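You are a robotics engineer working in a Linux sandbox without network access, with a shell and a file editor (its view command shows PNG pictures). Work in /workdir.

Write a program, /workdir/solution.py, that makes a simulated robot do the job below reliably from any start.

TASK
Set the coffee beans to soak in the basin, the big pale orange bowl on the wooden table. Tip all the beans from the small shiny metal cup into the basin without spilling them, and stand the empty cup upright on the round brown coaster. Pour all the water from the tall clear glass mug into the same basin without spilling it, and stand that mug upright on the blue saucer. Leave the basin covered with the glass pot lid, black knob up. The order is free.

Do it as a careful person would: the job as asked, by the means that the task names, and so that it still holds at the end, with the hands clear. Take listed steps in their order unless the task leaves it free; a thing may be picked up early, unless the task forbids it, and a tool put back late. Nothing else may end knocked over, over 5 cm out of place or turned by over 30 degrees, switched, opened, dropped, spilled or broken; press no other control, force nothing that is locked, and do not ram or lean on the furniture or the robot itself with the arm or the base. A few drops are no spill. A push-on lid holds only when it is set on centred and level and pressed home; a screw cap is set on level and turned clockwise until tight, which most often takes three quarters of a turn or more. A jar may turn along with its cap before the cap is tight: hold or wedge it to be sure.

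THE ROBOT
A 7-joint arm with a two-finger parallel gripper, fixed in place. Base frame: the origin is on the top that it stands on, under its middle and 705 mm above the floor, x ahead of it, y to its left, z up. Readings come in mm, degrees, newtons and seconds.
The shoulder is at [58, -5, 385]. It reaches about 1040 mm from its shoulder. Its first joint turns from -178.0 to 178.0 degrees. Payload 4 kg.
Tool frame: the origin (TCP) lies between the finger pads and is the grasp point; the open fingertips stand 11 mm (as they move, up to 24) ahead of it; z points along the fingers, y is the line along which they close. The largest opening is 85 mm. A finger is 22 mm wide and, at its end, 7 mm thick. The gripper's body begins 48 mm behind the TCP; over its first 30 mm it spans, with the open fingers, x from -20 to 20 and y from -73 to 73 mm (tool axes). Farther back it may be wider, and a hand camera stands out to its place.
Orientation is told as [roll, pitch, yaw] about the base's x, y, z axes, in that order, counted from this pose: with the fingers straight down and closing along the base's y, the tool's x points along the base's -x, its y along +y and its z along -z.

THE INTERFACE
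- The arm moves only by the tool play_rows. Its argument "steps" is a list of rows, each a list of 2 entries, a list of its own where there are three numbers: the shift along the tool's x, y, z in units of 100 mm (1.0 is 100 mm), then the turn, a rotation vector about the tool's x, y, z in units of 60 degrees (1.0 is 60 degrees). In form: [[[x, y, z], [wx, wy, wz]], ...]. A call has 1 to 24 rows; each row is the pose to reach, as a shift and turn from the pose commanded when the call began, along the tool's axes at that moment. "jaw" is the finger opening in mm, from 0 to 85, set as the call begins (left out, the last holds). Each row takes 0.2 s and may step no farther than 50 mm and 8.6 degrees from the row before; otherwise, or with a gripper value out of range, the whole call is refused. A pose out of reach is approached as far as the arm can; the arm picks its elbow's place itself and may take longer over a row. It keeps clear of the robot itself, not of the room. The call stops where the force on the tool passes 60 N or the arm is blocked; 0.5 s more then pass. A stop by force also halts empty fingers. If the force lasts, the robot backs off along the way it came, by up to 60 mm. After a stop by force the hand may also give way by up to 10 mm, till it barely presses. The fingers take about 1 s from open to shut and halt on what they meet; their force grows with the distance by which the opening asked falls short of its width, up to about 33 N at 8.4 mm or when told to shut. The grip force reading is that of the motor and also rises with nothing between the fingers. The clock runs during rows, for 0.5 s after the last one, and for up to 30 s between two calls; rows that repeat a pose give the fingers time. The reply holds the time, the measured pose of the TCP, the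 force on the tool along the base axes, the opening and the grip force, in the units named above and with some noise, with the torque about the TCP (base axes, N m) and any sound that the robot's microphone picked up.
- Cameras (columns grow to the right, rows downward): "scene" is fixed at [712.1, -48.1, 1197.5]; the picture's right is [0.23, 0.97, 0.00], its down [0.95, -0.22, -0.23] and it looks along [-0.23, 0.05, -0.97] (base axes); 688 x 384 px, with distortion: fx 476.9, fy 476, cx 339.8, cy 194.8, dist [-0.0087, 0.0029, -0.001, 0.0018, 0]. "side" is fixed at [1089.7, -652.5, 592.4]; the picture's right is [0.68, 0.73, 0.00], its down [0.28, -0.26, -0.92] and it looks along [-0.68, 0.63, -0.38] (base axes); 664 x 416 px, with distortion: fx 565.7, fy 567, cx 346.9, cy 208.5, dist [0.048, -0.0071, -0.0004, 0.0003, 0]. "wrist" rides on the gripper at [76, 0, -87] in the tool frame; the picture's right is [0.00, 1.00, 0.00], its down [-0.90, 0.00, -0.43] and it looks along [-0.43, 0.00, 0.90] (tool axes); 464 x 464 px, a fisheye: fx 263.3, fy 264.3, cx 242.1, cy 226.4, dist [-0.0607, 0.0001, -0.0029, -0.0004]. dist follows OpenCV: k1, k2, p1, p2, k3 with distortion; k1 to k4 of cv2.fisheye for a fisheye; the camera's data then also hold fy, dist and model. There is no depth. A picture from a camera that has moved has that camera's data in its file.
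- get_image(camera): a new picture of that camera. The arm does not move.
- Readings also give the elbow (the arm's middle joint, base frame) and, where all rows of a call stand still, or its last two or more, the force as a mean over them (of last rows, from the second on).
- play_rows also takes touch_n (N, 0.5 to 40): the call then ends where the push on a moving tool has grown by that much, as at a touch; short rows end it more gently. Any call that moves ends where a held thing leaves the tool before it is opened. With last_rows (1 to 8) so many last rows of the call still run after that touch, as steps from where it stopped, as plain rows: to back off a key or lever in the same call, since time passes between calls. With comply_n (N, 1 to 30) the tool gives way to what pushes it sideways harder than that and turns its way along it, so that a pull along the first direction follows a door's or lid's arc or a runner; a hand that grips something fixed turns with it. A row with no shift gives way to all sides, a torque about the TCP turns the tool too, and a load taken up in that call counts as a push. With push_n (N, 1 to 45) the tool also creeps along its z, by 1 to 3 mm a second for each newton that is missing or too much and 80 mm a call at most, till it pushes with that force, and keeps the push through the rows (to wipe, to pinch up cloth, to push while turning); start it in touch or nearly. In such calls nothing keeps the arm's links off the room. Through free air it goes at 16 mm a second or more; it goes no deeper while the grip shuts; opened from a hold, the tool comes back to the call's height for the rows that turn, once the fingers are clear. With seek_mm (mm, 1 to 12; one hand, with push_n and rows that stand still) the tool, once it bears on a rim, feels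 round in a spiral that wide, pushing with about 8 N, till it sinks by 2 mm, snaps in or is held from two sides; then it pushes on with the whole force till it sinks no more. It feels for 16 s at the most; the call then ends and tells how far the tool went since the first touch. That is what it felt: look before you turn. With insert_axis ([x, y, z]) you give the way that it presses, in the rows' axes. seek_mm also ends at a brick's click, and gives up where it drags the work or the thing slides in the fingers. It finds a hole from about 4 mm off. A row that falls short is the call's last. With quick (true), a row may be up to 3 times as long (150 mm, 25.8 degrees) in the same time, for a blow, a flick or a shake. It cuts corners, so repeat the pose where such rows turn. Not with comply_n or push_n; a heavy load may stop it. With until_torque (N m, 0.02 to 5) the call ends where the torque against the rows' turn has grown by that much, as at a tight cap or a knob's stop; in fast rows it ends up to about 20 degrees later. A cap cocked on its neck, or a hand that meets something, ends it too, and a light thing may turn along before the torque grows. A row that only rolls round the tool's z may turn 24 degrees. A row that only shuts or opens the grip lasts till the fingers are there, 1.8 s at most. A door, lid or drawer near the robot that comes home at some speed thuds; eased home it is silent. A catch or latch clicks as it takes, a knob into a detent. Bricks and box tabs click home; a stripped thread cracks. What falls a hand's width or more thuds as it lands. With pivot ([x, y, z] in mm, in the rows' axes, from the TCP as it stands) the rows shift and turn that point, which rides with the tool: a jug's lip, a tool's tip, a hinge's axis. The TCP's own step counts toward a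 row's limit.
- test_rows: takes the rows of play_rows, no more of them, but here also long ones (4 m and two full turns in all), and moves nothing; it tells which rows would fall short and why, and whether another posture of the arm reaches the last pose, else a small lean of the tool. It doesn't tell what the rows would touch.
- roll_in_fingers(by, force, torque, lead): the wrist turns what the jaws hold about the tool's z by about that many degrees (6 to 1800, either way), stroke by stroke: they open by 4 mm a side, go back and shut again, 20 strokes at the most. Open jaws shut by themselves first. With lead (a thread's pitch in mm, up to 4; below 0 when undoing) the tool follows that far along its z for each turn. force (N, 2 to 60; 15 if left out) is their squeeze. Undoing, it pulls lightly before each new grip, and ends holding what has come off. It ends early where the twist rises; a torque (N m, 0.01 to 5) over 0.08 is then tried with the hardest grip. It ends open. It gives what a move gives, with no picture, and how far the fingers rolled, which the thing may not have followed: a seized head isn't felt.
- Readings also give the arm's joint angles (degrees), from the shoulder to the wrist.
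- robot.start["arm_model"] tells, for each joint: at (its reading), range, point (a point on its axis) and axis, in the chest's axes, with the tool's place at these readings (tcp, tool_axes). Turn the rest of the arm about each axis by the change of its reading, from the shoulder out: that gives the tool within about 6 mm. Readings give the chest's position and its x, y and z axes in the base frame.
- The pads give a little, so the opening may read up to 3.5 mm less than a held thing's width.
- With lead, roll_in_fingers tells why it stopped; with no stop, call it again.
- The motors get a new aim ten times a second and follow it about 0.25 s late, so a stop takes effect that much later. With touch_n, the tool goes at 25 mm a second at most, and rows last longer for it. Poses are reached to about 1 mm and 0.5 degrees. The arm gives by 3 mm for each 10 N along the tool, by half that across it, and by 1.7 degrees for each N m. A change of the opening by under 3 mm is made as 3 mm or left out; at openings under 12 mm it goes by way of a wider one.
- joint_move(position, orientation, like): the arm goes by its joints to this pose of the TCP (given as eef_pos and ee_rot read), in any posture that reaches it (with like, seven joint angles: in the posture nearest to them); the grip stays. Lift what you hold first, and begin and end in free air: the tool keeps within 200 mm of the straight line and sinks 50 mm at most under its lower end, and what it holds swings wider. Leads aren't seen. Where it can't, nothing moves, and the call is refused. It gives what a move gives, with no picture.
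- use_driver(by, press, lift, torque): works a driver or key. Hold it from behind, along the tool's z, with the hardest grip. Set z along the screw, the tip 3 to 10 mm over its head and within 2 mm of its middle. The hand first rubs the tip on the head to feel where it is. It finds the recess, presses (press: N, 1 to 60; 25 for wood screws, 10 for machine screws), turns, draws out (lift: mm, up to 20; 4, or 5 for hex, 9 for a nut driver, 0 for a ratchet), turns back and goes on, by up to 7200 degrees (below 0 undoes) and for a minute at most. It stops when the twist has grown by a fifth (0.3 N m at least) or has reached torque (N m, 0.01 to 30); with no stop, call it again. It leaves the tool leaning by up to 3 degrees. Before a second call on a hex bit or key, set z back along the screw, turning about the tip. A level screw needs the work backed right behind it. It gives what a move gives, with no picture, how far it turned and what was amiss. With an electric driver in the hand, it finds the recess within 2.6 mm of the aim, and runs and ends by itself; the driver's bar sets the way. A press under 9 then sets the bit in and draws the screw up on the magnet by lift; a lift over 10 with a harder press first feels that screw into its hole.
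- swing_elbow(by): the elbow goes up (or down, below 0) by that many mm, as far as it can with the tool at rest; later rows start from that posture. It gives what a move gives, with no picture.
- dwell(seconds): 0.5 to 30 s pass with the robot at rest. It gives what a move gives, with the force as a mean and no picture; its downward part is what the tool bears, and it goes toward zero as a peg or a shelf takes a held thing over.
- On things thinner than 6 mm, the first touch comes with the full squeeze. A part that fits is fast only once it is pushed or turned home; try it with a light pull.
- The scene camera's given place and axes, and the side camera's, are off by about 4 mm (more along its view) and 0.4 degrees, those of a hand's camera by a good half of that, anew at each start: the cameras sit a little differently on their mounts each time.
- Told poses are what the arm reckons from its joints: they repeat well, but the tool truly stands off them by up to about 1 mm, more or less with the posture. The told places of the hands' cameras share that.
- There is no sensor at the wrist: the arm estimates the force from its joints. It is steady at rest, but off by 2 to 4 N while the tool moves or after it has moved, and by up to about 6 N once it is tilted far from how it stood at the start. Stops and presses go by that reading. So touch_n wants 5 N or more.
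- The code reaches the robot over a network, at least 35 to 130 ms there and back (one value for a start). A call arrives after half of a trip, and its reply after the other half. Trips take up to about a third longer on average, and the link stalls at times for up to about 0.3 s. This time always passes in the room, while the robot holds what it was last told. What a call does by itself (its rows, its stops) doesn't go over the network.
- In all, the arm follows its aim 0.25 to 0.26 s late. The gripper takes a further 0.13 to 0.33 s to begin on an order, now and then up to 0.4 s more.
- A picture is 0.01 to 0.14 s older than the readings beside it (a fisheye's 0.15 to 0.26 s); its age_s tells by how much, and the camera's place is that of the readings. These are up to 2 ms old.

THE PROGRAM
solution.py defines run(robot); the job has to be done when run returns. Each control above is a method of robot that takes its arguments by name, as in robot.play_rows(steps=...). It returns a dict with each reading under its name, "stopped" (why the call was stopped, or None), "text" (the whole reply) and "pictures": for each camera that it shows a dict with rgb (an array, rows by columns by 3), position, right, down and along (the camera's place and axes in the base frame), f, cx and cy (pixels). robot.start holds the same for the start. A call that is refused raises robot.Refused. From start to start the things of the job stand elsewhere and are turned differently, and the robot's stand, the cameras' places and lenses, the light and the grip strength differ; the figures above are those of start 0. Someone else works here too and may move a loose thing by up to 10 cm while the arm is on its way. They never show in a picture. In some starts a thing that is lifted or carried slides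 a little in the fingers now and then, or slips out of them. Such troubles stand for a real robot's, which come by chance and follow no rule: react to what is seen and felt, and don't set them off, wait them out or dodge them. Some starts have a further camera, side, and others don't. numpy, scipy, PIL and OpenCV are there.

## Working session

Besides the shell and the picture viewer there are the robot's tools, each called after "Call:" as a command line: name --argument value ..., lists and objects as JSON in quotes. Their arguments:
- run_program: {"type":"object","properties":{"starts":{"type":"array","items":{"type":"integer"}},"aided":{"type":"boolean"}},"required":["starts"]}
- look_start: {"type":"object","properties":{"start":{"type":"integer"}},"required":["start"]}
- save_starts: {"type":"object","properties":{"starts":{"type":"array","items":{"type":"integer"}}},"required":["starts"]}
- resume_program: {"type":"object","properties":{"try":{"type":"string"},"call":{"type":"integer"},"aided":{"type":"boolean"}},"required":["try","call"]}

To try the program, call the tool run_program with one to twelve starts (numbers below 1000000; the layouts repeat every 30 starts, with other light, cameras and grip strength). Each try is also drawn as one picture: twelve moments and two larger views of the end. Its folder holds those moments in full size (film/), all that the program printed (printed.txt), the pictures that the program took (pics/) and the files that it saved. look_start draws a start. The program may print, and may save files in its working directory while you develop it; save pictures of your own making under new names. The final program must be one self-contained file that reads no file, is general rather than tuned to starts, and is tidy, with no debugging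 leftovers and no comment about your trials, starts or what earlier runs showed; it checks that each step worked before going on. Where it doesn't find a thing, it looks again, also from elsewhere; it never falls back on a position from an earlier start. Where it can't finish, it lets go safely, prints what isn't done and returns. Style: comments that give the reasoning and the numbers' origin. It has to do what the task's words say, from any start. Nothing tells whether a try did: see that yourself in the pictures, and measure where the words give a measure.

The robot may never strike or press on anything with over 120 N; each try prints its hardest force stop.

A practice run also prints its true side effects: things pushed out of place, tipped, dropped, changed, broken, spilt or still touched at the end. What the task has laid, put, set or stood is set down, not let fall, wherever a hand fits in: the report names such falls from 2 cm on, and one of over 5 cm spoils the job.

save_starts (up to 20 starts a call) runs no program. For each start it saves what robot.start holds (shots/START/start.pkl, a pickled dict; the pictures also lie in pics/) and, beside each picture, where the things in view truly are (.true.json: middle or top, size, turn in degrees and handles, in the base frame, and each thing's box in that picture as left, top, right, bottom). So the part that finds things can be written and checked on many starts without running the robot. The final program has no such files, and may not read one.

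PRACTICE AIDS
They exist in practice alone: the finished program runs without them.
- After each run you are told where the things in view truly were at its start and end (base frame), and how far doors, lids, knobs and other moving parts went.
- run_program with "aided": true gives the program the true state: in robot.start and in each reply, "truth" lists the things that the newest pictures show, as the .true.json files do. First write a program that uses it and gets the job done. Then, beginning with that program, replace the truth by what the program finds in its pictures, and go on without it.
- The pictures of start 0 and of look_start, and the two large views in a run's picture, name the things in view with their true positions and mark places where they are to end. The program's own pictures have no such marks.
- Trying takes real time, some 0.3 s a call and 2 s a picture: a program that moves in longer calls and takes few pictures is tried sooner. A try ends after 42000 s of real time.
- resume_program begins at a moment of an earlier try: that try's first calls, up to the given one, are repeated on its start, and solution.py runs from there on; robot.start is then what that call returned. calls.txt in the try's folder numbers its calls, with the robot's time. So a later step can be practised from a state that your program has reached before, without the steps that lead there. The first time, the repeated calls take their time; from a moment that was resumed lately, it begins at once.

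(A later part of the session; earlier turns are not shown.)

```bash
cd /workdir; cat > show.py <<'E'
import pickle,json,glob,numpy as np,cv2
for s in range(40):
    st=pickle.load(open(f'shots/{s}/start.pkl','rb'))
    th={}
    for f in glob.glob(f'shots/{s}/pics/*.true.json'):
        for t in json.load(open(f))['things']: th[t['name']]=t
    print(s,list(st['pictures']),st['eef_pos'],st['ee_rot'],st['chest position'],st['pictures']['scene']['position'],st['pictures']['scene']['rgb'].shape, st['pictures']['scene']['f'])
    for n in sorted(th):
        t=th[n]; print('    ',n,t['centre'],t['size'],t['yaw'],t['foot_top_z'],t.get('handles'))
E
python3 show.py
```

```text
0 ['scene', 'wrist', 'side'] [457.9, -292.8, 391.3] [0.0, 0.0, 0.0] [0.0, 0.2, 384.9] [ 712.1  -48.1 1197.5] (384, 688, 3) 476.9
     cork coaster [636.0, 383.0, 3.0] [96.0, 96.0, 6.0] -62.0 [0.0, 6.0] None
     cup of coffee beans [771.0, 96.0, 35.0] [64.0, 62.0, 70.0] 61.0 [0.0, 70.0] None
     glass mug [174.0, -263.0, 75.0] [117.0, 78.0, 150.0] 176.0 [0.0, 150.0] [[123.0, -259.0, 86.0]]
     glass pot lid [354.0, 141.0, 28.0] [214.0, 214.0, 56.0] -135.0 [0.0, 56.0] [[354.0, 141.0, 48.0]]
     popcorn bowl [554.0, -18.0, 43.0] [190.0, 185.0, 86.0] -60.0 [0.0, 86.0] None
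     saucer [386.0, -147.0, 8.0] [150.0, 150.0, 16.0] 52.0 [0.0, 16.0] None
1 ['scene', 'wrist', 'side'] [509.2, 43.6, 384.1] [0.0, -0.1, 0.0] [-0.1, -0.1, 384.8] [ 378.2 -556.8 1230.3] (384, 688, 3) 278.1
     cork coaster [398.0, -35.0, 3.0] [96.0, 96.0, 6.0] -114.0 [0.0, 6.0] None
     cup of coffee beans [455.0, 104.0, 35.0] [64.0, 62.0, 70.0] -27.0 [0.0, 70.0] None
     glass mug [484.0, -778.0, 75.0] [117.0, 78.0, 150.0] 127.0 [0.0, 150.0] [[454.0, -737.0, 86.0]]
     glass pot lid [150.0, -300.0, 28.0] [214.0, 214.0, 56.0] -90.0 [0.0, 56.0] [[150.0, -300.0, 48.0]]
     popcorn bowl [457.0, -252.0, 43.0] [190.0, 185.0, 86.0] 131.0 [0.0, 86.0] None
     saucer [209.0, -682.0, 8.0] [150.0, 150.0, 16.0] -140.0 [0.0, 16.0] None
2 ['scene', 'wrist', 'side'] [272.2, 364.1, 444.5] [0.0, 0.0, 0.1] [0.0, -0.1, 385.0] [ 621.  -293.9 1515.9] (384, 688, 3) 480.4
     cork coaster [29.0, 344.0, 3.0] [96.0, 96.0, 6.0] -101.0 [0.0, 6.0] None
     cup of coffee beans [305.0, 431.0, 35.0] [64.0, 62.0, 70.0] -24.0 [0.0, 70.0] None
     glass mug [542.0, 78.0, 75.0] [117.0, 78.0, 150.0] 70.0 [0.0, 150.0] [[559.0, 126.0, 86.0]]
     glass pot lid [260.0, -230.0, 28.0] [214.0, 214.0, 56.0] -98.0 [0.0, 56.0] [[260.0, -230.0, 48.0]]
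     popcorn bowl [371.0, 251.0, 43.0] [190.0, 185.0, 86.0] 38.0 [0.0, 86.0] None
     saucer [687.0, -129.0, 8.0] [150.0, 150.0, 16.0] -6.0 [0.0, 16.0] None
3 ['scene', 'wrist', 'side'] [329.1, -321.4, 425.2] [-0.1, 0.0, 0.1] [0.0, 0.1, 384.7] [ 557.1 -390.  1195.2] (384, 688, 3) 511.5
     cork coaster [261.0, -139.0, 3.0] [96.0, 96.0, 6.0] 161.0 [0.0, 6.0] None
     cup of coffee beans [407.0, -69.0, 35.0] [64.0, 62.0, 70.0] -138.0 [0.0, 70.0] None
     glass mug [517.0, -743.0, 75.0] [117.0, 78.0, 150.0] 19.0 [0.0, 150.0] [[565.0, -727.0, 86.0]]
     glass pot lid [150.0, -350.0, 28.0] [214.0, 214.0, 56.0] -90.0 [0.0, 56.0] [[150.0, -350.0, 48.0]]
     popcorn bowl [468.0, -240.0, 43.0] [190.0, 185.0, 86.0] -179.0 [0.0, 86.0] None
     saucer [227.0, -690.0, 8.0] [150.0, 150.0, 16.0] -131.0 [0.0, 16.0] None
4 ['scene', 'wrist', 'side'] [341.7, 255.3, 356.5] [0.0, 0.0, 0.0] [0.0, -0.2, 384.7] [ 611.3  397.7 1590.7] (384, 688, 3) 516.0
     cork coaster [187.0, 770.0, 3.0] [96.0, 96.0, 6.0] -174.0 [0.0, 6.0] None
     cup of coffee beans [269.0, 522.0, 35.0] [64.0, 62.0, 70.0] -172.0 [0.0, 70.0] None
     glass mug [424.0, -79.0, 75.0] [117.0, 78.0, 150.0] 25.0 [0.0, 150.0] [[470.0, -57.0, 86.0]]
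     glass pot lid [150.0, 350.0, 28.0] [214.0, 214.0, 56.0] -90.0 [0.0, 56.0] [[150.0, 350.0, 48.0]]
     popcorn bowl [446.0, 376.0, 43.0] [190.0, 185.0, 86.0] -176.0 [0.0, 86.0] None
     saucer [454.0, 125.0, 8.0] [150.0, 150.0, 16.0] -40.0 [0.0, 16.0] None
5 ['scene', 'wrist', 'side'] [397.3, -231.5, 446.8] [0.0, 0.0, 0.0] [-0.1, -0.1, 384.8] [ 493.8  -30.6 1273.5] (384, 688, 3) 351.8
     cork coaster [252.0, 387.0, 3.0] [96.0, 96.0, 6.0] -60.0 [0.0, 6.0] None
     cup of coffee beans [207.0, 189.0, 35.0] [64.0, 62.0, 70.0] -136.0 [0.0, 70.0] None
     glass mug [860.0, -131.0, 75.0] [117.0, 78.0, 150.0] -163.0 [0.0, 150.0] [[811.0, -146.0, 86.0]]
     glass pot lid [354.0, -141.0, 28.0] [214.0, 214.0, 56.0] -45.0 [0.0, 56.0] [[354.0, -141.0, 48.0]]
     popcorn bowl [631.0, 3.0, 43.0] [190.0, 185.0, 86.0] 47.0 [0.0, 86.0] None
     saucer [547.0, -462.0, 8.0] [150.0, 150.0, 16.0] 40.0 [0.0, 16.0] None
6 ['scene', 'wrist', 'side'] [530.5, -120.1, 381.8] [0.0, 0.0, 0.0] [0.2, 0.1, 384.7] [ 290.  -245.9 1237.7] (384, 688, 3) 332.5
     cork coaster [471.0, 7.0, 3.0] [96.0, 96.0, 6.0] 2.0 [0.0, 6.0] None
     cup of coffee beans [409.0, -171.0, 35.0] [64.0, 62.0, 70.0] 170.0 [0.0, 70.0] None
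     glass mug [361.0, -756.0, 75.0] [117.0, 78.0, 150.0] -12.0 [0.0, 150.0] [[411.0, -766.0, 86.0]]
     glass pot lid [150.0, -350.0, 28.0] [214.0, 214.0, 56.0] -90.0 [0.0, 56.0] [[150.0, -350.0, 48.0]]
     popcorn bowl [436.0, -414.0, 43.0] [190.0, 185.0, 86.0] 169.0 [0.0, 86.0] None
     saucer [116.0, -570.0, 8.0] [150.0, 150.0, 16.0] 92.0 [0.0, 16.0] None
7 ['scene', 'wrist', 'side'] [266.4, -374.4, 396.0] [0.0, 0.0, 0.0] [0.1, 0.1, 384.7] [ 223.4 -385.8 1619.7] (384, 688, 3) 463.7
     cork coaster [328.0, -97.0, 3.0] [96.0, 96.0, 6.0] -63.0 [0.0, 6.0] None
     cup of coffee beans [367.0, 84.0, 35.0] [64.0, 62.0, 70.0] -140.0 [0.0, 70.0] None
     glass mug [383.0, -724.0, 75.0] [117.0, 78.0, 150.0] 88.0 [0.0, 150.0] [[385.0, -672.0, 86.0]]
     glass pot lid [150.0, -350.0, 28.0] [214.0, 214.0, 56.0] -90.0 [0.0, 56.0] [[150.0, -350.0, 48.0]]
     popcorn bowl [479.0, -384.0, 43.0] [190.0, 185.0, 86.0] 174.0 [0.0, 86.0] None
     saucer [187.0, -662.0, 8.0] [150.0, 150.0, 16.0] -65.0 [0.0, 16.0] None
8 ['scene', 'wrist', 'side'] [434.6, -151.1, 393.7] [0.1, 0.0, 0.0] [0.0, -0.1, 384.8] [ 698.5   86.6 1209.8] (384, 688, 3) 484.6
     cork coaster [250.0, 216.0, 3.0] [96.0, 96.0, 6.0] -87.0 [0.0, 6.0] None
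     cup of coffee beans [384.0, 344.0, 35.0] [64.0, 62.0, 70.0] -168.0 [0.0, 70.0] None
     glass mug [838.0, -134.0, 75.0] [117.0, 78.0, 150.0] -136.0 [0.0, 150.0] [[801.0, -170.0, 86.0]]
     glass pot lid [354.0, -141.0, 28.0] [214.0, 214.0, 56.0] -45.0 [0.0, 56.0] [[354.0, -141.0, 48.0]]
     popcorn bowl [554.0, -1.0, 43.0] [190.0, 185.0, 86.0] 138.0 [0.0, 86.0] None
     saucer [603.0, -405.0, 8.0] [150.0, 150.0, 16.0] -153.0 [0.0, 16.0] None
9 ['scene', 'wrist', 'side'] [463.8, -283.6, 395.9] [-0.1, 0.0, -0.1] [-0.0, 0.1, 384.7] [ 174.7 -554.7 1217.8] (384, 688, 3) 341.9
     cork coaster [285.0, 80.0, 3.0] [96.0, 96.0, 6.0] -160.0 [0.0, 6.0] None
     cup of coffee beans [463.0, 28.0, 35.0] [64.0, 62.0, 70.0] -31.0 [0.0, 70.0] None
     glass mug [405.0, -663.0, 75.0] [117.0, 78.0, 150.0] -32.0 [0.0, 150.0] [[448.0, -690.0, 86.0]]
     glass pot lid [150.0, -350.0, 28.0] [214.0, 214.0, 56.0] -90.0 [0.0, 56.0] [[150.0, -350.0, 48.0]]
     popcorn bowl [388.0, -386.0, 43.0] [190.0, 185.0, 86.0] -76.0 [0.0, 86.0] None
     saucer [67.0, -637.0, 8.0] [150.0, 150.0, 16.0] 64.0 [0.0, 16.0] None
10 ['scene', 'wrist', 'side'] [483.3, 224.5, 446.3] [0.0, 0.0, 0.0] [0.0, -0.1, 384.9] [ 459.9 -205.7 1154.9] (384, 688, 3) 396.1
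     cork coaster [187.0, 219.0, 3.0] [96.0, 96.0, 6.0] 60.0 [0.0, 6.0] None
     cup of coffee beans [445.0, 185.0, 35.0] [64.0, 62.0, 70.0] 89.0 [0.0, 70.0] None
     glass mug [818.0, -99.0, 75.0] [117.0, 78.0, 150.0] -71.0 [0.0, 150.0] [[835.0, -148.0, 86.0]]
     glass pot lid [354.0, -141.0, 28.0] [214.0, 214.0, 56.0] -45.0 [0.0, 56.0] [[354.0, -141.0, 48.0]]
     popcorn bowl [591.0, 62.0, 43.0] [190.0, 185.0, 86.0] 39.0 [0.0, 86.0] None
     saucer [520.0, -297.0, 8.0] [150.0, 150.0, 16.0] -180.0 [0.0, 16.0] None
11 ['scene', 'wrist', 'side'] [316.0, -334.3, 367.5] [-0.1, 0.0, 0.0] [-0.2, 0.0, 384.7] [ 413.9  204.  1235.1] (384, 688, 3) 346.8
     cork coaster [187.0, 209.0, 3.0] [96.0, 96.0, 6.0] 1.0 [0.0, 6.0] None
     cup of coffee beans [503.0, 241.0, 35.0] [64.0, 62.0, 70.0] 114.0 [0.0, 70.0] None
     glass mug [811.0, -92.0, 75.0] [117.0, 78.0, 150.0] 75.0 [0.0, 150.0] [[825.0, -43.0, 86.0]]
     glass pot lid [354.0, -141.0, 28.0] [214.0, 214.0, 56.0] -45.0 [0.0, 56.0] [[354.0, -141.0, 48.0]]
     popcorn bowl [615.0, -45.0, 43.0] [190.0, 185.0, 86.0] 46.0 [0.0, 86.0] None
     saucer [624.0, -468.0, 8.0] [150.0, 150.0, 16.0] -99.0 [0.0, 16.0] None
12 ['scene', 'wrist', 'side'] [101.7, -448.6, 424.0] [0.0, 0.0, 0.0] [0.0, -0.0, 384.9] [ 479.4 -261.9 1253.7] (384, 688, 3) 516.0
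     cork coaster [293.0, 163.0, 3.0] [96.0, 96.0, 6.0] -138.0 [0.0, 6.0] None
     cup of coffee beans [451.0, -163.0, 35.0] [64.0, 62.0, 70.0] -13.0 [0.0, 70.0] None
     glass mug [512.0, -723.0, 75.0] [117.0, 78.0, 150.0] -39.0 [0.0, 150.0] [[552.0, -755.0, 86.0]]
     glass pot lid [150.0, -300.0, 28.0] [214.0, 214.0, 56.0] -90.0 [0.0, 56.0] [[150.0, -300.0, 48.0]]
     popcorn bowl [372.0, -330.0, 43.0] [190.0, 185.0, 86.0] -93.0 [0.0, 86.0] None
     saucer [249.0, -685.0, 8.0] [150.0, 150.0, 16.0] 61.0 [0.0, 16.0] None
13 ['scene', 'wrist', 'side'] [433.2, -327.8, 402.7] [0.0, 0.1, 0.0] [0.1, 0.2, 384.9] [ 259.6 -537.6 1263.3] (384, 688, 3) 405.1
     cork coaster [454.0, -4.0, 3.0] [96.0, 96.0, 6.0] 40.0 [0.0, 6.0] None
     cup of coffee beans [406.0, -118.0, 35.0] [64.0, 62.0, 70.0] -2.0 [0.0, 70.0] None
     glass mug [419.0, -667.0, 75.0] [117.0, 78.0, 150.0] -92.0 [0.0, 150.0] [[418.0, -718.0, 86.0]]
     glass pot lid [150.0, -350.0, 28.0] [214.0, 214.0, 56.0] -90.0 [0.0, 56.0] [[150.0, -350.0, 48.0]]
     popcorn bowl [434.0, -316.0, 43.0] [190.0, 185.0, 86.0] -119.0 [0.0, 86.0] None
     saucer [123.0, -768.0, 8.0] [150.0, 150.0, 16.0] -122.0 [0.0, 16.0] None
14 ['scene', 'wrist', 'side'] [493.2, -8.5, 391.3] [0.2, -0.1, -0.4] [0.0, 0.1, 384.8] [ 337.7 -735.  1567.7] (384, 688, 3) 516.0
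     cork coaster [432.0, 74.0, 3.0] [96.0, 96.0, 6.0] -24.0 [0.0, 6.0] None
     cup of coffee beans [397.0, -211.0, 35.0] [64.0, 62.0, 70.0] -14.0 [0.0, 70.0] None
     glass mug [461.0, -570.0, 75.0] [117.0, 78.0, 150.0] -114.0 [0.0, 150.0] [[440.0, -617.0, 86.0]]
     glass pot lid [150.0, -350.0, 28.0] [214.0, 214.0, 56.0] -90.0 [0.0, 56.0] [[150.0, -350.0, 48.0]]
     popcorn bowl [478.0, -372.0, 43.0] [190.0, 185.0, 86.0] -174.0 [0.0, 86.0] None
     saucer [77.0, -705.0, 8.0] [150.0, 150.0, 16.0] -49.0 [0.0, 16.0] None
15 ['scene', 'wrist', 'side'] [450.3, -90.5, 461.5] [0.0, 0.1, 0.0] [-0.1, 0.0, 384.8] [  96.7 -536.5 1254. ] (384, 688, 3) 481.3
     cork coaster [508.0, 36.0, 3.0] [96.0, 96.0, 6.0] 25.0 [0.0, 6.0] None
     cup of coffee beans [370.0, -203.0, 35.0] [64.0, 62.0, 70.0] -177.0 [0.0, 70.0] None
     glass mug [525.0, -809.0, 75.0] [117.0, 78.0, 150.0] -86.0 [0.0, 150.0] [[528.0, -860.0, 86.0]]
     glass pot lid [150.0, -350.0, 28.0] [214.0, 214.0, 56.0] -90.0 [0.0, 56.0] [[150.0, -350.0, 48.0]]
     popcorn bowl [404.0, -417.0, 43.0] [190.0, 185.0, 86.0] -173.0 [0.0, 86.0] None
     saucer [206.0, -626.0, 8.0] [150.0, 150.0, 16.0] -74.0 [0.0, 16.0] None
16 ['scene', 'wrist', 'side'] [520.7, -125.2, 416.0] [0.0, 0.0, 0.0] [-0.1, -0.1, 384.8] [ 246.8 -383.1 1238.7] (384, 688, 3) 452.0
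     cork coaster [391.0, 104.0, 3.0] [96.0, 96.0, 6.0] -146.0 [0.0, 6.0] None
     cup of coffee beans [382.0, -100.0, 35.0] [64.0, 62.0, 70.0] 146.0 [0.0, 70.0] None
     glass mug [477.0, -515.0, 75.0] [117.0, 78.0, 150.0] 161.0 [0.0, 150.0] [[429.0, -498.0, 86.0]]
     glass pot lid [150.0, -300.0, 28.0] [214.0, 214.0, 56.0] -90.0 [0.0, 56.0] [[150.0, -300.0, 48.0]]
     popcorn bowl [446.0, -283.0, 43.0] [190.0, 185.0, 86.0] -6.0 [0.0, 86.0] None
     saucer [59.0, -606.0, 8.0] [150.0, 150.0, 16.0] 37.0 [0.0, 16.0] None
17 ['scene', 'wrist', 'side'] [103.4, -362.0, 464.0] [0.0, 0.0, 0.0] [0.1, 0.1, 384.9] [ 392.6 -376.  1251.4] (384, 688, 3) 516.0
     cork coaster [466.0, 7.0, 3.0] [96.0, 96.0, 6.0] 129.0 [0.0, 6.0] None
     cup of coffee beans [319.0, 40.0, 35.0] [64.0, 62.0, 70.0] 149.0 [0.0, 70.0] None
     glass mug [389.0, -822.0, 75.0] [117.0, 78.0, 150.0] -113.0 [0.0, 150.0] [[369.0, -869.0, 86.0]]
     glass pot lid [150.0, -350.0, 28.0] [214.0, 214.0, 56.0] -90.0 [0.0, 56.0] [[150.0, -350.0, 48.0]]
     popcorn bowl [487.0, -287.0, 43.0] [190.0, 185.0, 86.0] -78.0 [0.0, 86.0] None
     saucer [129.0, -676.0, 8.0] [150.0, 150.0, 16.0] -169.0 [0.0, 16.0] None
18 ['scene', 'wrist', 'side'] [207.0, -410.2, 410.2] [0.0, 0.0, 0.0] [-0.1, -0.1, 384.8] [ 453.6 -377.9 1223.9] (384, 688, 3) 516.0
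     cork coaster [455.0, -3.0, 3.0] [96.0, 96.0, 6.0] -2.0 [0.0, 6.0] None
     cup of coffee beans [428.0, -217.0, 35.0] [64.0, 62.0, 70.0] 49.0 [0.0, 70.0] None
     glass mug [334.0, -780.0, 75.0] [117.0, 78.0, 150.0] 103.0 [0.0, 150.0] [[322.0, -730.0, 86.0]]
     glass pot lid [150.0, -350.0, 28.0] [214.0, 214.0, 56.0] -90.0 [0.0, 56.0] [[150.0, -350.0, 48.0]]
     popcorn bowl [419.0, -484.0, 43.0] [190.0, 185.0, 86.0] 36.0 [0.0, 86.0] None
     saucer [136.0, -702.0, 8.0] [150.0, 150.0, 16.0] -68.0 [0.0, 16.0] None
19 ['scene', 'wrist', 'side'] [330.8, -319.3, 413.1] [0.1, 0.0, -0.1] [0.0, 0.1, 384.8] [ 571.  -578.6 1175.8] (384, 688, 3) 419.8
     cork coaster [488.0, 47.0, 3.0] [96.0, 96.0, 6.0] -91.0 [0.0, 6.0] None
     cup of coffee beans [446.0, -60.0, 35.0] [64.0, 62.0, 70.0] 127.0 [0.0, 70.0] None
     glass mug [348.0, -564.0, 75.0] [117.0, 78.0, 150.0] -17.0 [0.0, 150.0] [[397.0, -579.0, 86.0]]
     glass pot lid [270.0, -124.0, 28.0] [214.0, 214.0, 56.0] -86.0 [0.0, 56.0] [[270.0, -124.0, 48.0]]
     popcorn bowl [459.0, -370.0, 43.0] [190.0, 185.0, 86.0] 84.0 [0.0, 86.0] None
     saucer [414.0, -721.0, 8.0] [150.0, 150.0, 16.0] 176.0 [0.0, 16.0] None
20 ['scene', 'wrist', 'side'] [87.4, -451.3, 365.8] [0.0, 0.0, -0.1] [-0.0, -0.0, 384.7] [ 415.6 -196.4 1166.3] (384, 688, 3) 421.0
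     cork coaster [304.0, -6.0, 3.0] [96.0, 96.0, 6.0] 29.0 [0.0, 6.0] None
     cup of coffee beans [428.0, -61.0, 35.0] [64.0, 62.0, 70.0] -69.0 [0.0, 70.0] None
     glass mug [305.0, -546.0, 75.0] [117.0, 78.0, 150.0] 53.0 [0.0, 150.0] [[336.0, -505.0, 86.0]]
     glass pot lid [150.0, -300.0, 28.0] [214.0, 214.0, 56.0] -90.0 [0.0, 56.0] [[150.0, -300.0, 48.0]]
     popcorn bowl [466.0, -336.0, 43.0] [190.0, 185.0, 86.0] 13.0 [0.0, 86.0] None
     saucer [100.0, -548.0, 8.0] [150.0, 150.0, 16.0] -9.0 [0.0, 16.0] None
21 ['scene', 'wrist', 'side'] [371.8, -270.3, 465.7] [0.0, 0.0, -0.1] [0.0, -0.1, 384.7] [  30.7 -438.8 1226. ] (384, 688, 3) 438.5
     cork coaster [388.0, 82.0, 3.0] [96.0, 96.0, 6.0] 39.0 [0.0, 6.0] None
     cup of coffee beans [513.0, 42.0, 35.0] [64.0, 62.0, 70.0] -143.0 [0.0, 70.0] None
     glass mug [418.0, -629.0, 75.0] [117.0, 78.0, 150.0] -53.0 [0.0, 150.0] [[449.0, -670.0, 86.0]]
     glass pot lid [150.0, -350.0, 28.0] [214.0, 214.0, 56.0] -90.0 [0.0, 56.0] [[150.0, -350.0, 48.0]]
     popcorn bowl [458.0, -390.0, 43.0] [190.0, 185.0, 86.0] 169.0 [0.0, 86.0] None
     saucer [212.0, -696.0, 8.0] [150.0, 150.0, 16.0] -50.0 [0.0, 16.0] None
22 ['scene', 'wrist', 'side'] [298.1, -350.4, 372.8] [0.0, -0.1, -0.1] [0.1, -0.1, 384.6] [ 350.  -431.5 1278. ] (384, 688, 3) 516.0
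     cork coaster [470.0, -131.0, 3.0] [96.0, 96.0, 6.0] -68.0 [0.0, 6.0] None
     cup of coffee beans [463.0, -5.0, 35.0] [64.0, 62.0, 70.0] -11.0 [0.0, 70.0] None
     glass mug [331.0, -759.0, 75.0] [117.0, 78.0, 150.0] -135.0 [0.0, 150.0] [[294.0, -795.0, 86.0]]
     glass pot lid [150.0, -350.0, 28.0] [214.0, 214.0, 56.0] -90.0 [0.0, 56.0] [[150.0, -350.0, 48.0]]
     popcorn bowl [394.0, -402.0, 43.0] [190.0, 185.0, 86.0] -86.0 [0.0, 86.0] None
     saucer [73.0, -727.0, 8.0] [150.0, 150.0, 16.0] -69.0 [0.0, 16.0] None
23 ['scene', 'wrist', 'side'] [18.2, -450.3, 434.1] [0.0, 0.0, 0.0] [-0.0, 0.1, 384.9] [ 324.7 -226.8 1280.5] (384, 688, 3) 370.2
     cork coaster [276.0, -132.0, 3.0] [96.0, 96.0, 6.0] -59.0 [0.0, 6.0] None
     cup of coffee beans [352.0, 34.0, 35.0] [64.0, 62.0, 70.0] 60.0 [0.0, 70.0] None
     glass mug [377.0, -783.0, 75.0] [117.0, 78.0, 150.0] -109.0 [0.0, 150.0] [[361.0, -831.0, 86.0]]
     glass pot lid [150.0, -350.0, 28.0] [214.0, 214.0, 56.0] -90.0 [0.0, 56.0] [[150.0, -350.0, 48.0]]
     popcorn bowl [426.0, -365.0, 43.0] [190.0, 185.0, 86.0] -25.0 [0.0, 86.0] None
     saucer [171.0, -727.0, 8.0] [150.0, 150.0, 16.0] 111.0 [0.0, 16.0] None
24 ['scene', 'wrist', 'side'] [59.3, -371.1, 444.0] [0.0, 0.0, 0.0] [-0.1, 0.3, 384.7] [ 326.8 -142.5 1193.1] (384, 688, 3) 285.9
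     cork coaster [306.0, 97.0, 3.0] [96.0, 96.0, 6.0] 98.0 [0.0, 6.0] None
     cup of coffee beans [541.0, 50.0, 35.0] [64.0, 62.0, 70.0] -5.0 [0.0, 70.0] None
     glass mug [338.0, -727.0, 75.0] [117.0, 78.0, 150.0] -147.0 [0.0, 150.0] [[295.0, -755.0, 86.0]]
     glass pot lid [150.0, -300.0, 28.0] [214.0, 214.0, 56.0] -90.0 [0.0, 56.0] [[150.0, -300.0, 48.0]]
     popcorn bowl [438.0, -259.0, 43.0] [190.0, 185.0, 86.0] -68.0 [0.0, 86.0] None
     saucer [137.0, -540.0, 8.0] [150.0, 150.0, 16.0] -93.0 [0.0, 16.0] None
25 ['scene', 'wrist', 'side'] [447.9, 37.3, 464.6] [0.0, 0.0, 0.0] [0.0, 0.1, 384.8] [ 401.4 -224.3 1550. ] (384, 688, 3) 516.0
     cork coaster [210.0, 189.0, 3.0] [96.0, 96.0, 6.0] 68.0 [0.0, 6.0] None
     cup of coffee beans [305.0, 274.0, 35.0] [64.0, 62.0, 70.0] 75.0 [0.0, 70.0] None
     glass mug [896.0, -232.0, 75.0] [117.0, 78.0, 150.0] -7.0 [0.0, 150.0] [[947.0, -238.0, 86.0]]
     glass pot lid [354.0, -141.0, 28.0] [214.0, 214.0, 56.0] -45.0 [0.0, 56.0] [[354.0, -141.0, 48.0]]
     popcorn bowl [640.0, 35.0, 43.0] [190.0, 185.0, 86.0] -69.0 [0.0, 86.0] None
     saucer [583.0, -291.0, 8.0] [150.0, 150.0, 16.0] 151.0 [0.0, 16.0] None
26 ['scene', 'wrist', 'side'] [445.8, 246.7, 368.8] [0.0, 0.0, 0.0] [-0.1, -0.0, 384.8] [ 147.4 -551.5 1460.1] (384, 688, 3) 516.0
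     cork coaster [488.0, 202.0, 3.0] [96.0, 96.0, 6.0] 79.0 [0.0, 6.0] None
     cup of coffee beans [692.0, 163.0, 35.0] [64.0, 62.0, 70.0] -73.0 [0.0, 70.0] None
     glass mug [230.0, -472.0, 75.0] [117.0, 78.0, 150.0] -54.0 [0.0, 150.0] [[260.0, -513.0, 86.0]]
     glass pot lid [283.0, 71.0, 28.0] [214.0, 214.0, 56.0] -135.0 [0.0, 56.0] [[283.0, 71.0, 48.0]]
     popcorn bowl [518.0, -135.0, 43.0] [190.0, 185.0, 86.0] 79.0 [0.0, 86.0] None
     saucer [102.0, -239.0, 8.0] [150.0, 150.0, 16.0] 155.0 [0.0, 16.0] None
27 ['scene', 'wrist', 'side'] [448.9, -100.9, 407.2] [0.0, 0.0, 0.0] [0.0, 0.2, 384.8] [ 172.5 -289.5 1239.4] (384, 688, 3) 468.9
     cork coaster [228.0, 81.0, 3.0] [96.0, 96.0, 6.0] 55.0 [0.0, 6.0] None
     cup of coffee beans [400.0, 206.0, 35.0] [64.0, 62.0, 70.0] 23.0 [0.0, 70.0] None
     glass mug [529.0, -504.0, 75.0] [117.0, 78.0, 150.0] -82.0 [0.0, 150.0] [[536.0, -555.0, 86.0]]
     glass pot lid [27.0, -309.0, 28.0] [214.0, 214.0, 56.0] 92.0 [0.0, 56.0] [[27.0, -309.0, 48.0]]
     popcorn bowl [474.0, -210.0, 43.0] [190.0, 185.0, 86.0] -77.0 [0.0, 86.0] None
     saucer [317.0, -586.0, 8.0] [150.0, 150.0, 16.0] -139.0 [0.0, 16.0] None
28 ['scene', 'wrist', 'side'] [269.0, -376.1, 463.8] [0.0, 0.0, -0.1] [0.1, -0.0, 384.8] [ 759.8 -503.8 1485.9] (384, 688, 3) 516.0
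     cork coaster [399.0, -141.0, 3.0] [96.0, 96.0, 6.0] 45.0 [0.0, 6.0] None
     cup of coffee beans [317.0, 9.0, 35.0] [64.0, 62.0, 70.0] -119.0 [0.0, 70.0] None
     glass mug [508.0, -659.0, 75.0] [117.0, 78.0, 150.0] 119.0 [0.0, 150.0] [[483.0, -614.0, 86.0]]
     glass pot lid [150.0, -350.0, 28.0] [214.0, 214.0, 56.0] -90.0 [0.0, 56.0] [[150.0, -350.0, 48.0]]
     popcorn bowl [470.0, -466.0, 43.0] [190.0, 185.0, 86.0] 96.0 [0.0, 86.0] None
     saucer [245.0, -669.0, 8.0] [150.0, 150.0, 16.0] 12.0 [0.0, 16.0] None
29 ['scene', 'wrist', 'side'] [379.5, -259.7, 459.1] [0.0, 0.0, 0.0] [-0.2, 0.0, 384.7] [ 605.5  -32.1 1256.6] (384, 688, 3) 377.1
     cork coaster [172.0, 278.0, 3.0] [96.0, 96.0, 6.0] -100.0 [0.0, 6.0] None
     cup of coffee beans [502.0, 181.0, 35.0] [64.0, 62.0, 70.0] -115.0 [0.0, 70.0] None
     glass mug [917.0, -253.0, 75.0] [117.0, 78.0, 150.0] -39.0 [0.0, 150.0] [[957.0, -286.0, 86.0]]
     glass pot lid [322.0, 58.0, 28.0] [214.0, 214.0, 56.0] 65.0 [0.0, 56.0] [[322.0, 58.0, 48.0]]
     popcorn bowl [663.0, 14.0, 43.0] [190.0, 185.0, 86.0] 40.0 [0.0, 86.0] None
     saucer [506.0, -143.0, 8.0] [150.0, 150.0, 16.0] -178.0 [0.0, 16.0] None
30 ['scene', 'wrist', 'side'] [321.5, 328.7, 360.5] [0.0, 0.0, 0.0] [0.0, 0.0, 384.6] [ 418.4  144.1 1237.7] (384, 688, 3) 400.8
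     cork coaster [636.0, 383.0, 3.0] [96.0, 96.0, 6.0] -62.0 [0.0, 6.0] None
     cup of coffee beans [771.0, 96.0, 35.0] [64.0, 62.0, 70.0] 61.0 [0.0, 70.0] None
     glass mug [174.0, -263.0, 75.0] [117.0, 78.0, 150.0] 176.0 [0.0, 150.0] [[123.0, -259.0, 86.0]]
     glass pot lid [354.0, 141.0, 28.0] [214.0, 214.0, 56.0] -135.0 [0.0, 56.0] [[354.0, 141.0, 48.0]]
     popcorn bowl [554.0, -18.0, 43.0] [190.0, 185.0, 86.0] -60.0 [0.0, 86.0] None
     saucer [386.0, -147.0, 8.0] [150.0, 150.0, 16.0] 52.0 [0.0, 16.0] None
31 ['scene', 'wrist', 'side'] [484.3, -46.7, 450.0] [0.0, 0.0, 0.0] [0.0, -0.1, 384.7] [ 420.7 -464.7 1246.7] (384, 688, 3) 311.7
     cork coaster [398.0, -35.0, 3.0] [96.0, 96.0, 6.0] -113.0 [0.0, 6.0] None
     cup of coffee beans [455.0, 104.0, 35.0] [64.0, 62.0, 70.0] -26.0 [0.0, 70.0] None
     glass mug [485.0, -778.0, 75.0] [117.0, 78.0, 150.0] 127.0 [0.0, 150.0] [[454.0, -737.0, 86.0]]
     glass pot lid [150.0, -300.0, 28.0] [214.0, 214.0, 56.0] -90.0 [0.0, 56.0] [[150.0, -300.0, 48.0]]
     popcorn bowl [457.0, -252.0, 43.0] [190.0, 185.0, 86.0] 131.0 [0.0, 86.0] None
     saucer [209.0, -682.0, 8.0] [150.0, 150.0, 16.0] -140.0 [0.0, 16.0] None
32 ['scene', 'wrist', 'side'] [330.5, 319.9, 415.9] [0.0, 0.0, 0.0] [-0.2, -0.0, 384.8] [ 606.7 -181.  1170.8] (384, 688, 3) 370.7
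     cork coaster [29.0, 344.0, 3.0] [96.0, 96.0, 6.0] -101.0 [0.0, 6.0] None
     cup of coffee beans [305.0, 431.0, 35.0] [64.0, 62.0, 70.0] -24.0 [0.0, 70.0] None
     glass mug [542.0, 78.0, 75.0] [117.0, 78.0, 150.0] 70.0 [0.0, 150.0] [[559.0, 126.0, 86.0]]
     glass pot lid [260.0, -230.0, 28.0] [214.0, 214.0, 56.0] -98.0 [0.0, 56.0] [[260.0, -230.0, 48.0]]
     popcorn bowl [371.0, 251.0, 43.0] [190.0, 185.0, 86.0] 38.0 [0.0, 86.0] None
     saucer [687.0, -129.0, 8.0] [150.0, 150.0, 16.0] -6.0 [0.0, 16.0] None
33 ['scene', 'wrist', 'side'] [292.1, -329.5, 358.4] [0.0, 0.0, -0.1] [-0.2, -0.1, 384.8] [ 481.4 -418.  1209.6] (384, 688, 3) 505.4
     cork coaster [261.0, -139.0, 3.0] [96.0, 96.0, 6.0] 161.0 [0.0, 6.0] None
     cup of coffee beans [407.0, -69.0, 35.0] [64.0, 62.0, 70.0] -138.0 [0.0, 70.0] None
     glass mug [516.0, -743.0, 75.0] [117.0, 78.0, 150.0] 19.0 [0.0, 150.0] [[565.0, -727.0, 86.0]]
     glass pot lid [150.0, -350.0, 28.0] [214.0, 214.0, 56.0] -90.0 [0.0, 56.0] [[150.0, -350.0, 48.0]]
     popcorn bowl [468.0, -240.0, 43.0] [190.0, 185.0, 86.0] -179.0 [0.0, 86.0] None
     saucer [227.0, -690.0, 8.0] [150.0, 150.0, 16.0] -131.0 [0.0, 16.0] None
34 ['scene', 'wrist', 'side'] [210.5, 424.1, 405.5] [0.0, 0.0, 0.1] [-0.1, 0.0, 384.7] [ 483.6   92.6 1247.2] (384, 688, 3) 516.0
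     cork coaster [187.0, 770.0, 3.0] [96.0, 96.0, 6.0] -174.0 [0.0, 6.0] None
     cup of coffee beans [269.0, 522.0, 35.0] [64.0, 62.0, 70.0] -172.0 [0.0, 70.0] None
     glass mug [424.0, -79.0, 75.0] [117.0, 78.0, 150.0] 25.0 [0.0, 150.0] [[470.0, -57.0, 86.0]]
     glass pot lid [150.0, 350.0, 28.0] [214.0, 214.0, 56.0] -90.0 [0.0, 56.0] [[150.0, 350.0, 48.0]]
     popcorn bowl [446.0, 376.0, 43.0] [190.0, 185.0, 86.0] -176.0 [0.0, 86.0] None
     saucer [454.0, 125.0, 8.0] [150.0, 150.0, 16.0] -40.0 [0.0, 16.0] None
35 ['scene', 'wrist', 'side'] [326.8, -323.6, 409.2] [-0.1, 0.0, 0.1] [0.2, -0.0, 384.8] [ 471.5 -181.4 1267.8] (384, 688, 3) 346.9
     cork coaster [252.0, 387.0, 3.0] [96.0, 96.0, 6.0] -60.0 [0.0, 6.0] None
     cup of coffee beans [207.0, 189.0, 35.0] [64.0, 62.0, 70.0] -136.0 [0.0, 70.0] None
     glass mug [860.0, -131.0, 75.0] [117.0, 78.0, 150.0] -163.0 [0.0, 150.0] [[811.0, -146.0, 86.0]]
     glass pot lid [354.0, -141.0, 28.0] [214.0, 214.0, 56.0] -45.0 [0.0, 56.0] [[354.0, -141.0, 48.0]]
     popcorn bowl [631.0, 3.0, 43.0] [190.0, 185.0, 86.0] 47.0 [0.0, 86.0] None
     saucer [547.0, -462.0, 8.0] [150.0, 150.0, 16.0] 40.0 [0.0, 16.0] None
36 ['scene', 'wrist', 'side'] [524.2, -92.2, 399.6] [0.0, 0.0, 0.0] [-0.0, -0.1, 384.8] [ 429.6 -418.  1228.8] (384, 688, 3) 516.0
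     cork coaster [471.0, 7.0, 3.0] [96.0, 96.0, 6.0] 2.0 [0.0, 6.0] None
     cup of coffee beans [409.0, -171.0, 35.0] [64.0, 62.0, 70.0] 170.0 [0.0, 70.0] None
     glass mug [361.0, -756.0, 75.0] [117.0, 78.0, 150.0] -12.0 [0.0, 150.0] [[411.0, -766.0, 86.0]]
     glass pot lid [150.0, -350.0, 28.0] [214.0, 214.0, 56.0] -90.0 [0.0, 56.0] [[150.0, -350.0, 48.0]]
     popcorn bowl [436.0, -414.0, 43.0] [190.0, 185.0, 86.0] 169.0 [0.0, 86.0] None
     saucer [116.0, -570.0, 8.0] [150.0, 150.0, 16.0] 92.0 [0.0, 16.0] None
37 ['scene', 'wrist', 'side'] [487.9, -238.5, 370.2] [0.0, 0.0, -0.1] [0.0, -0.0, 384.8] [ 106.7 -335.8 1256.8] (384, 688, 3) 516.0
     cork coaster [328.0, -97.0, 3.0] [96.0, 96.0, 6.0] -63.0 [0.0, 6.0] None
     cup of coffee beans [367.0, 84.0, 35.0] [64.0, 62.0, 70.0] -140.0 [0.0, 70.0] None
     glass mug [384.0, -723.0, 75.0] [117.0, 78.0, 150.0] 88.0 [0.0, 150.0] [[385.0, -672.0, 86.0]]
     glass pot lid [150.0, -350.0, 28.0] [214.0, 214.0, 56.0] -90.0 [0.0, 56.0] [[150.0, -350.0, 48.0]]
     popcorn bowl [479.0, -384.0, 43.0] [190.0, 185.0, 86.0] 175.0 [0.0, 86.0] None
     saucer [187.0, -662.0, 8.0] [150.0, 150.0, 16.0] -65.0 [0.0, 16.0] None
38 ['scene', 'wrist', 'side'] [464.4, 75.5, 457.3] [0.1, 0.1, 0.1] [-0.1, 0.1, 384.8] [ 343.9  -30.9 1255.8] (384, 688, 3) 381.6
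     cork coaster [250.0, 216.0, 3.0] [96.0, 96.0, 6.0] -87.0 [0.0, 6.0] None
     cup of coffee beans [384.0, 344.0, 35.0] [64.0, 62.0, 70.0] -168.0 [0.0, 70.0] None
     glass mug [838.0, -135.0, 75.0] [117.0, 78.0, 150.0] -136.0 [0.0, 150.0] [[801.0, -170.0, 86.0]]
     glass pot lid [354.0, -141.0, 28.0] [214.0, 214.0, 56.0] -45.0 [0.0, 56.0] [[354.0, -141.0, 48.0]]
     popcorn bowl [554.0, -1.0, 43.0] [190.0, 185.0, 86.0] 138.0 [0.0, 86.0] None
     saucer [603.0, -405.0, 8.0] [150.0, 150.0, 16.0] -153.0 [0.0, 16.0] None
39 ['scene', 'wrist', 'side'] [459.8, -11.0, 436.5] [0.1, 0.0, -0.2] [0.0, -0.2, 384.6] [ 534.1 -314.3 1202.3] (384, 688, 3) 482.2
     cork coaster [285.0, 80.0, 3.0] [96.0, 96.0, 6.0] -160.0 [0.0, 6.0] None
     cup of coffee beans [463.0, 28.0, 35.0] [64.0, 62.0, 70.0] -31.0 [0.0, 70.0] None
     glass mug [405.0, -663.0, 75.0] [117.0, 78.0, 150.0] -32.0 [0.0, 150.0] [[448.0, -690.0, 86.0]]
     glass pot lid [150.0, -350.0, 28.0] [214.0, 214.0, 56.0] -90.0 [0.0, 56.0] [[150.0, -350.0, 48.0]]
     popcorn bowl [388.0, -386.0, 43.0] [190.0, 185.0, 86.0] -76.0 [0.0, 86.0] None
     saucer [67.0, -637.0, 8.0] [150.0, 150.0, 16.0] 64.0 [0.0, 16.0] None
```

```bash
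cd /workdir; mkdir -p v; cat > mont.py <<'E'
import pickle,numpy as np,cv2,sys
def mont(ims,cols,w,h):
    rows=(len(ims)+cols-1)//cols
    out=np.zeros((rows*h,cols*w,3),np.uint8)
    for i,im in enumerate(ims):
        out[i//cols*h:(i//cols+1)*h,i%cols*w:(i%cols+1)*w]=cv2.resize(im,(w,h),interpolation=cv2.INTER_AREA if im.shape[1]>w else cv2.INTER_CUBIC)
    return out
if __name__=='__main__':
  for k in range(0,30,6):
    ims=[]
    for s in range(k,k+6):
        st=pickle.load(open(f'shots/{s}/start.pkl','rb'))
        im=st['pictures']['scene']['rgb'][...,::-1].copy()
        cv2.putText(im,str(s),(5,20),0,0.7,(0,255,255),2)
        ims.append(im)
    cv2.imwrite(f'v/scene{k}.png',mont(ims,2,688,384))
E
python3 mont.py
```

```text
(no output)
```

View /workdir/v/scene0.png

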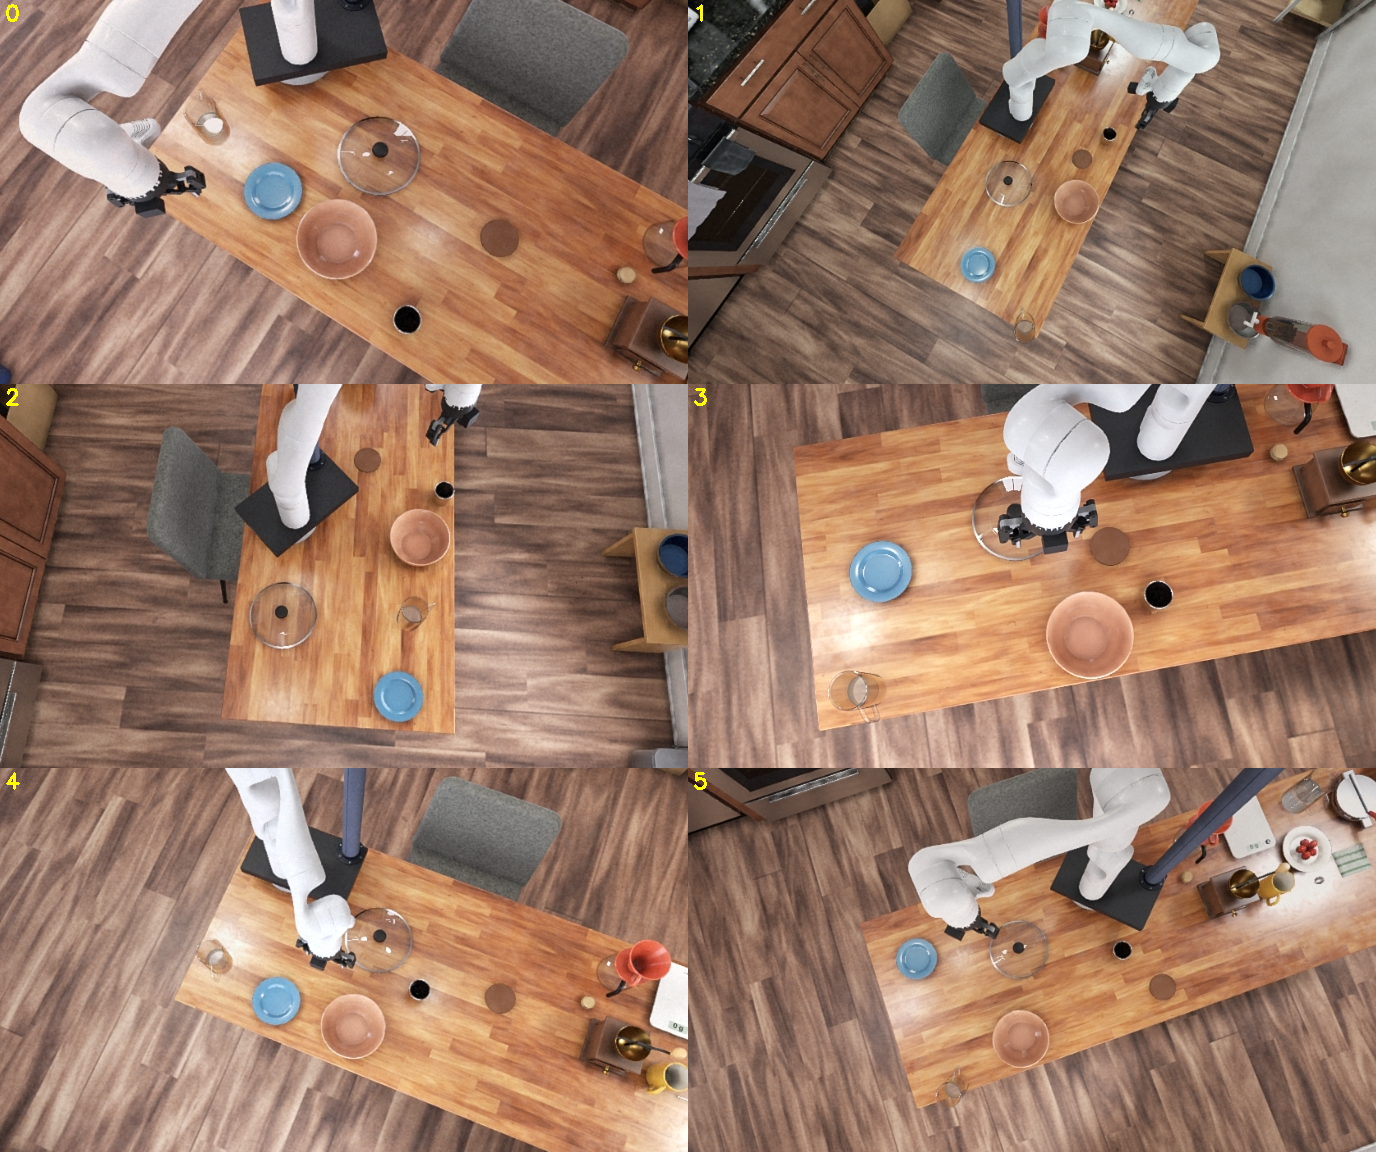

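View /workdir/v/scene6.png

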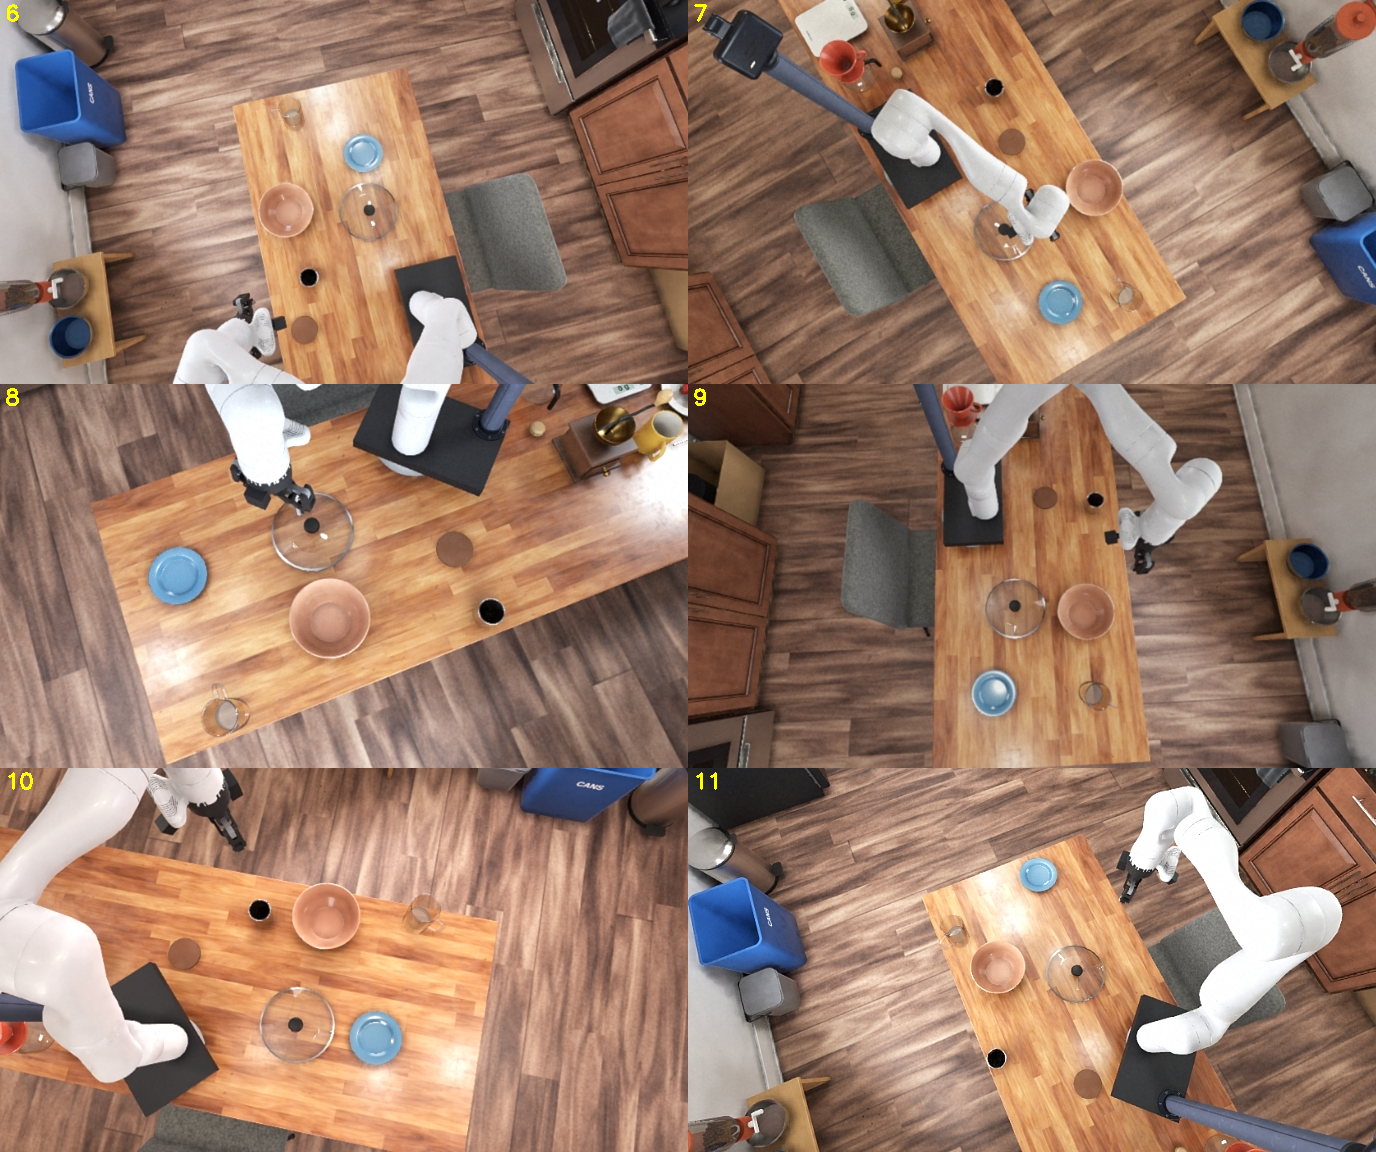

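```bash
cd /workdir; cat > m2.py <<'E'
from mont import *
import json
ims=[]
for s in [1,2,3,4,5,8]:
    st=pickle.load(open(f'shots/{s}/start.pkl','rb'))
    im=st['pictures']['side']['rgb'][...,::-1].copy()
    cv2.putText(im,str(s),(5,20),0,0.7,(0,255,255),2)
    ims.append(im)
cv2.imwrite('v/side.png',mont(ims,2,664,416))
for nm,fn in [('glass mug','mug'),('cup of coffee beans','cup'),('glass pot lid','lid'),('popcorn bowl','bowl')]:
  ims=[]
  for s in range(40):
    st=pickle.load(open(f'shots/{s}/start.pkl','rb'))
    for c in ['side']:
        for t in json.load(open(f'shots/{s}/pics/000_{c}.true.json'))['things']:
            if t['name']==nm:
                l,tp,r,b=t['box'];cx,cy=(l+r)//2,(tp+b)//2;h=max(r-l,b-tp)//2+6
                im=cv2.copyMakeBorder(st['pictures'][c]['rgb'][...,::-1],200,200,200,200,0)
                ims.append((h,im[200+cy-h:200+cy+h,200+cx-h:200+cx+h]))
  ims.sort(key=lambda a:-a[0])
  cv2.imwrite(f'v/{fn}.png',mont([a[1] for a in ims[:12]],4,330,330))
E
python3 m2.py
```

```text
(no output)
```

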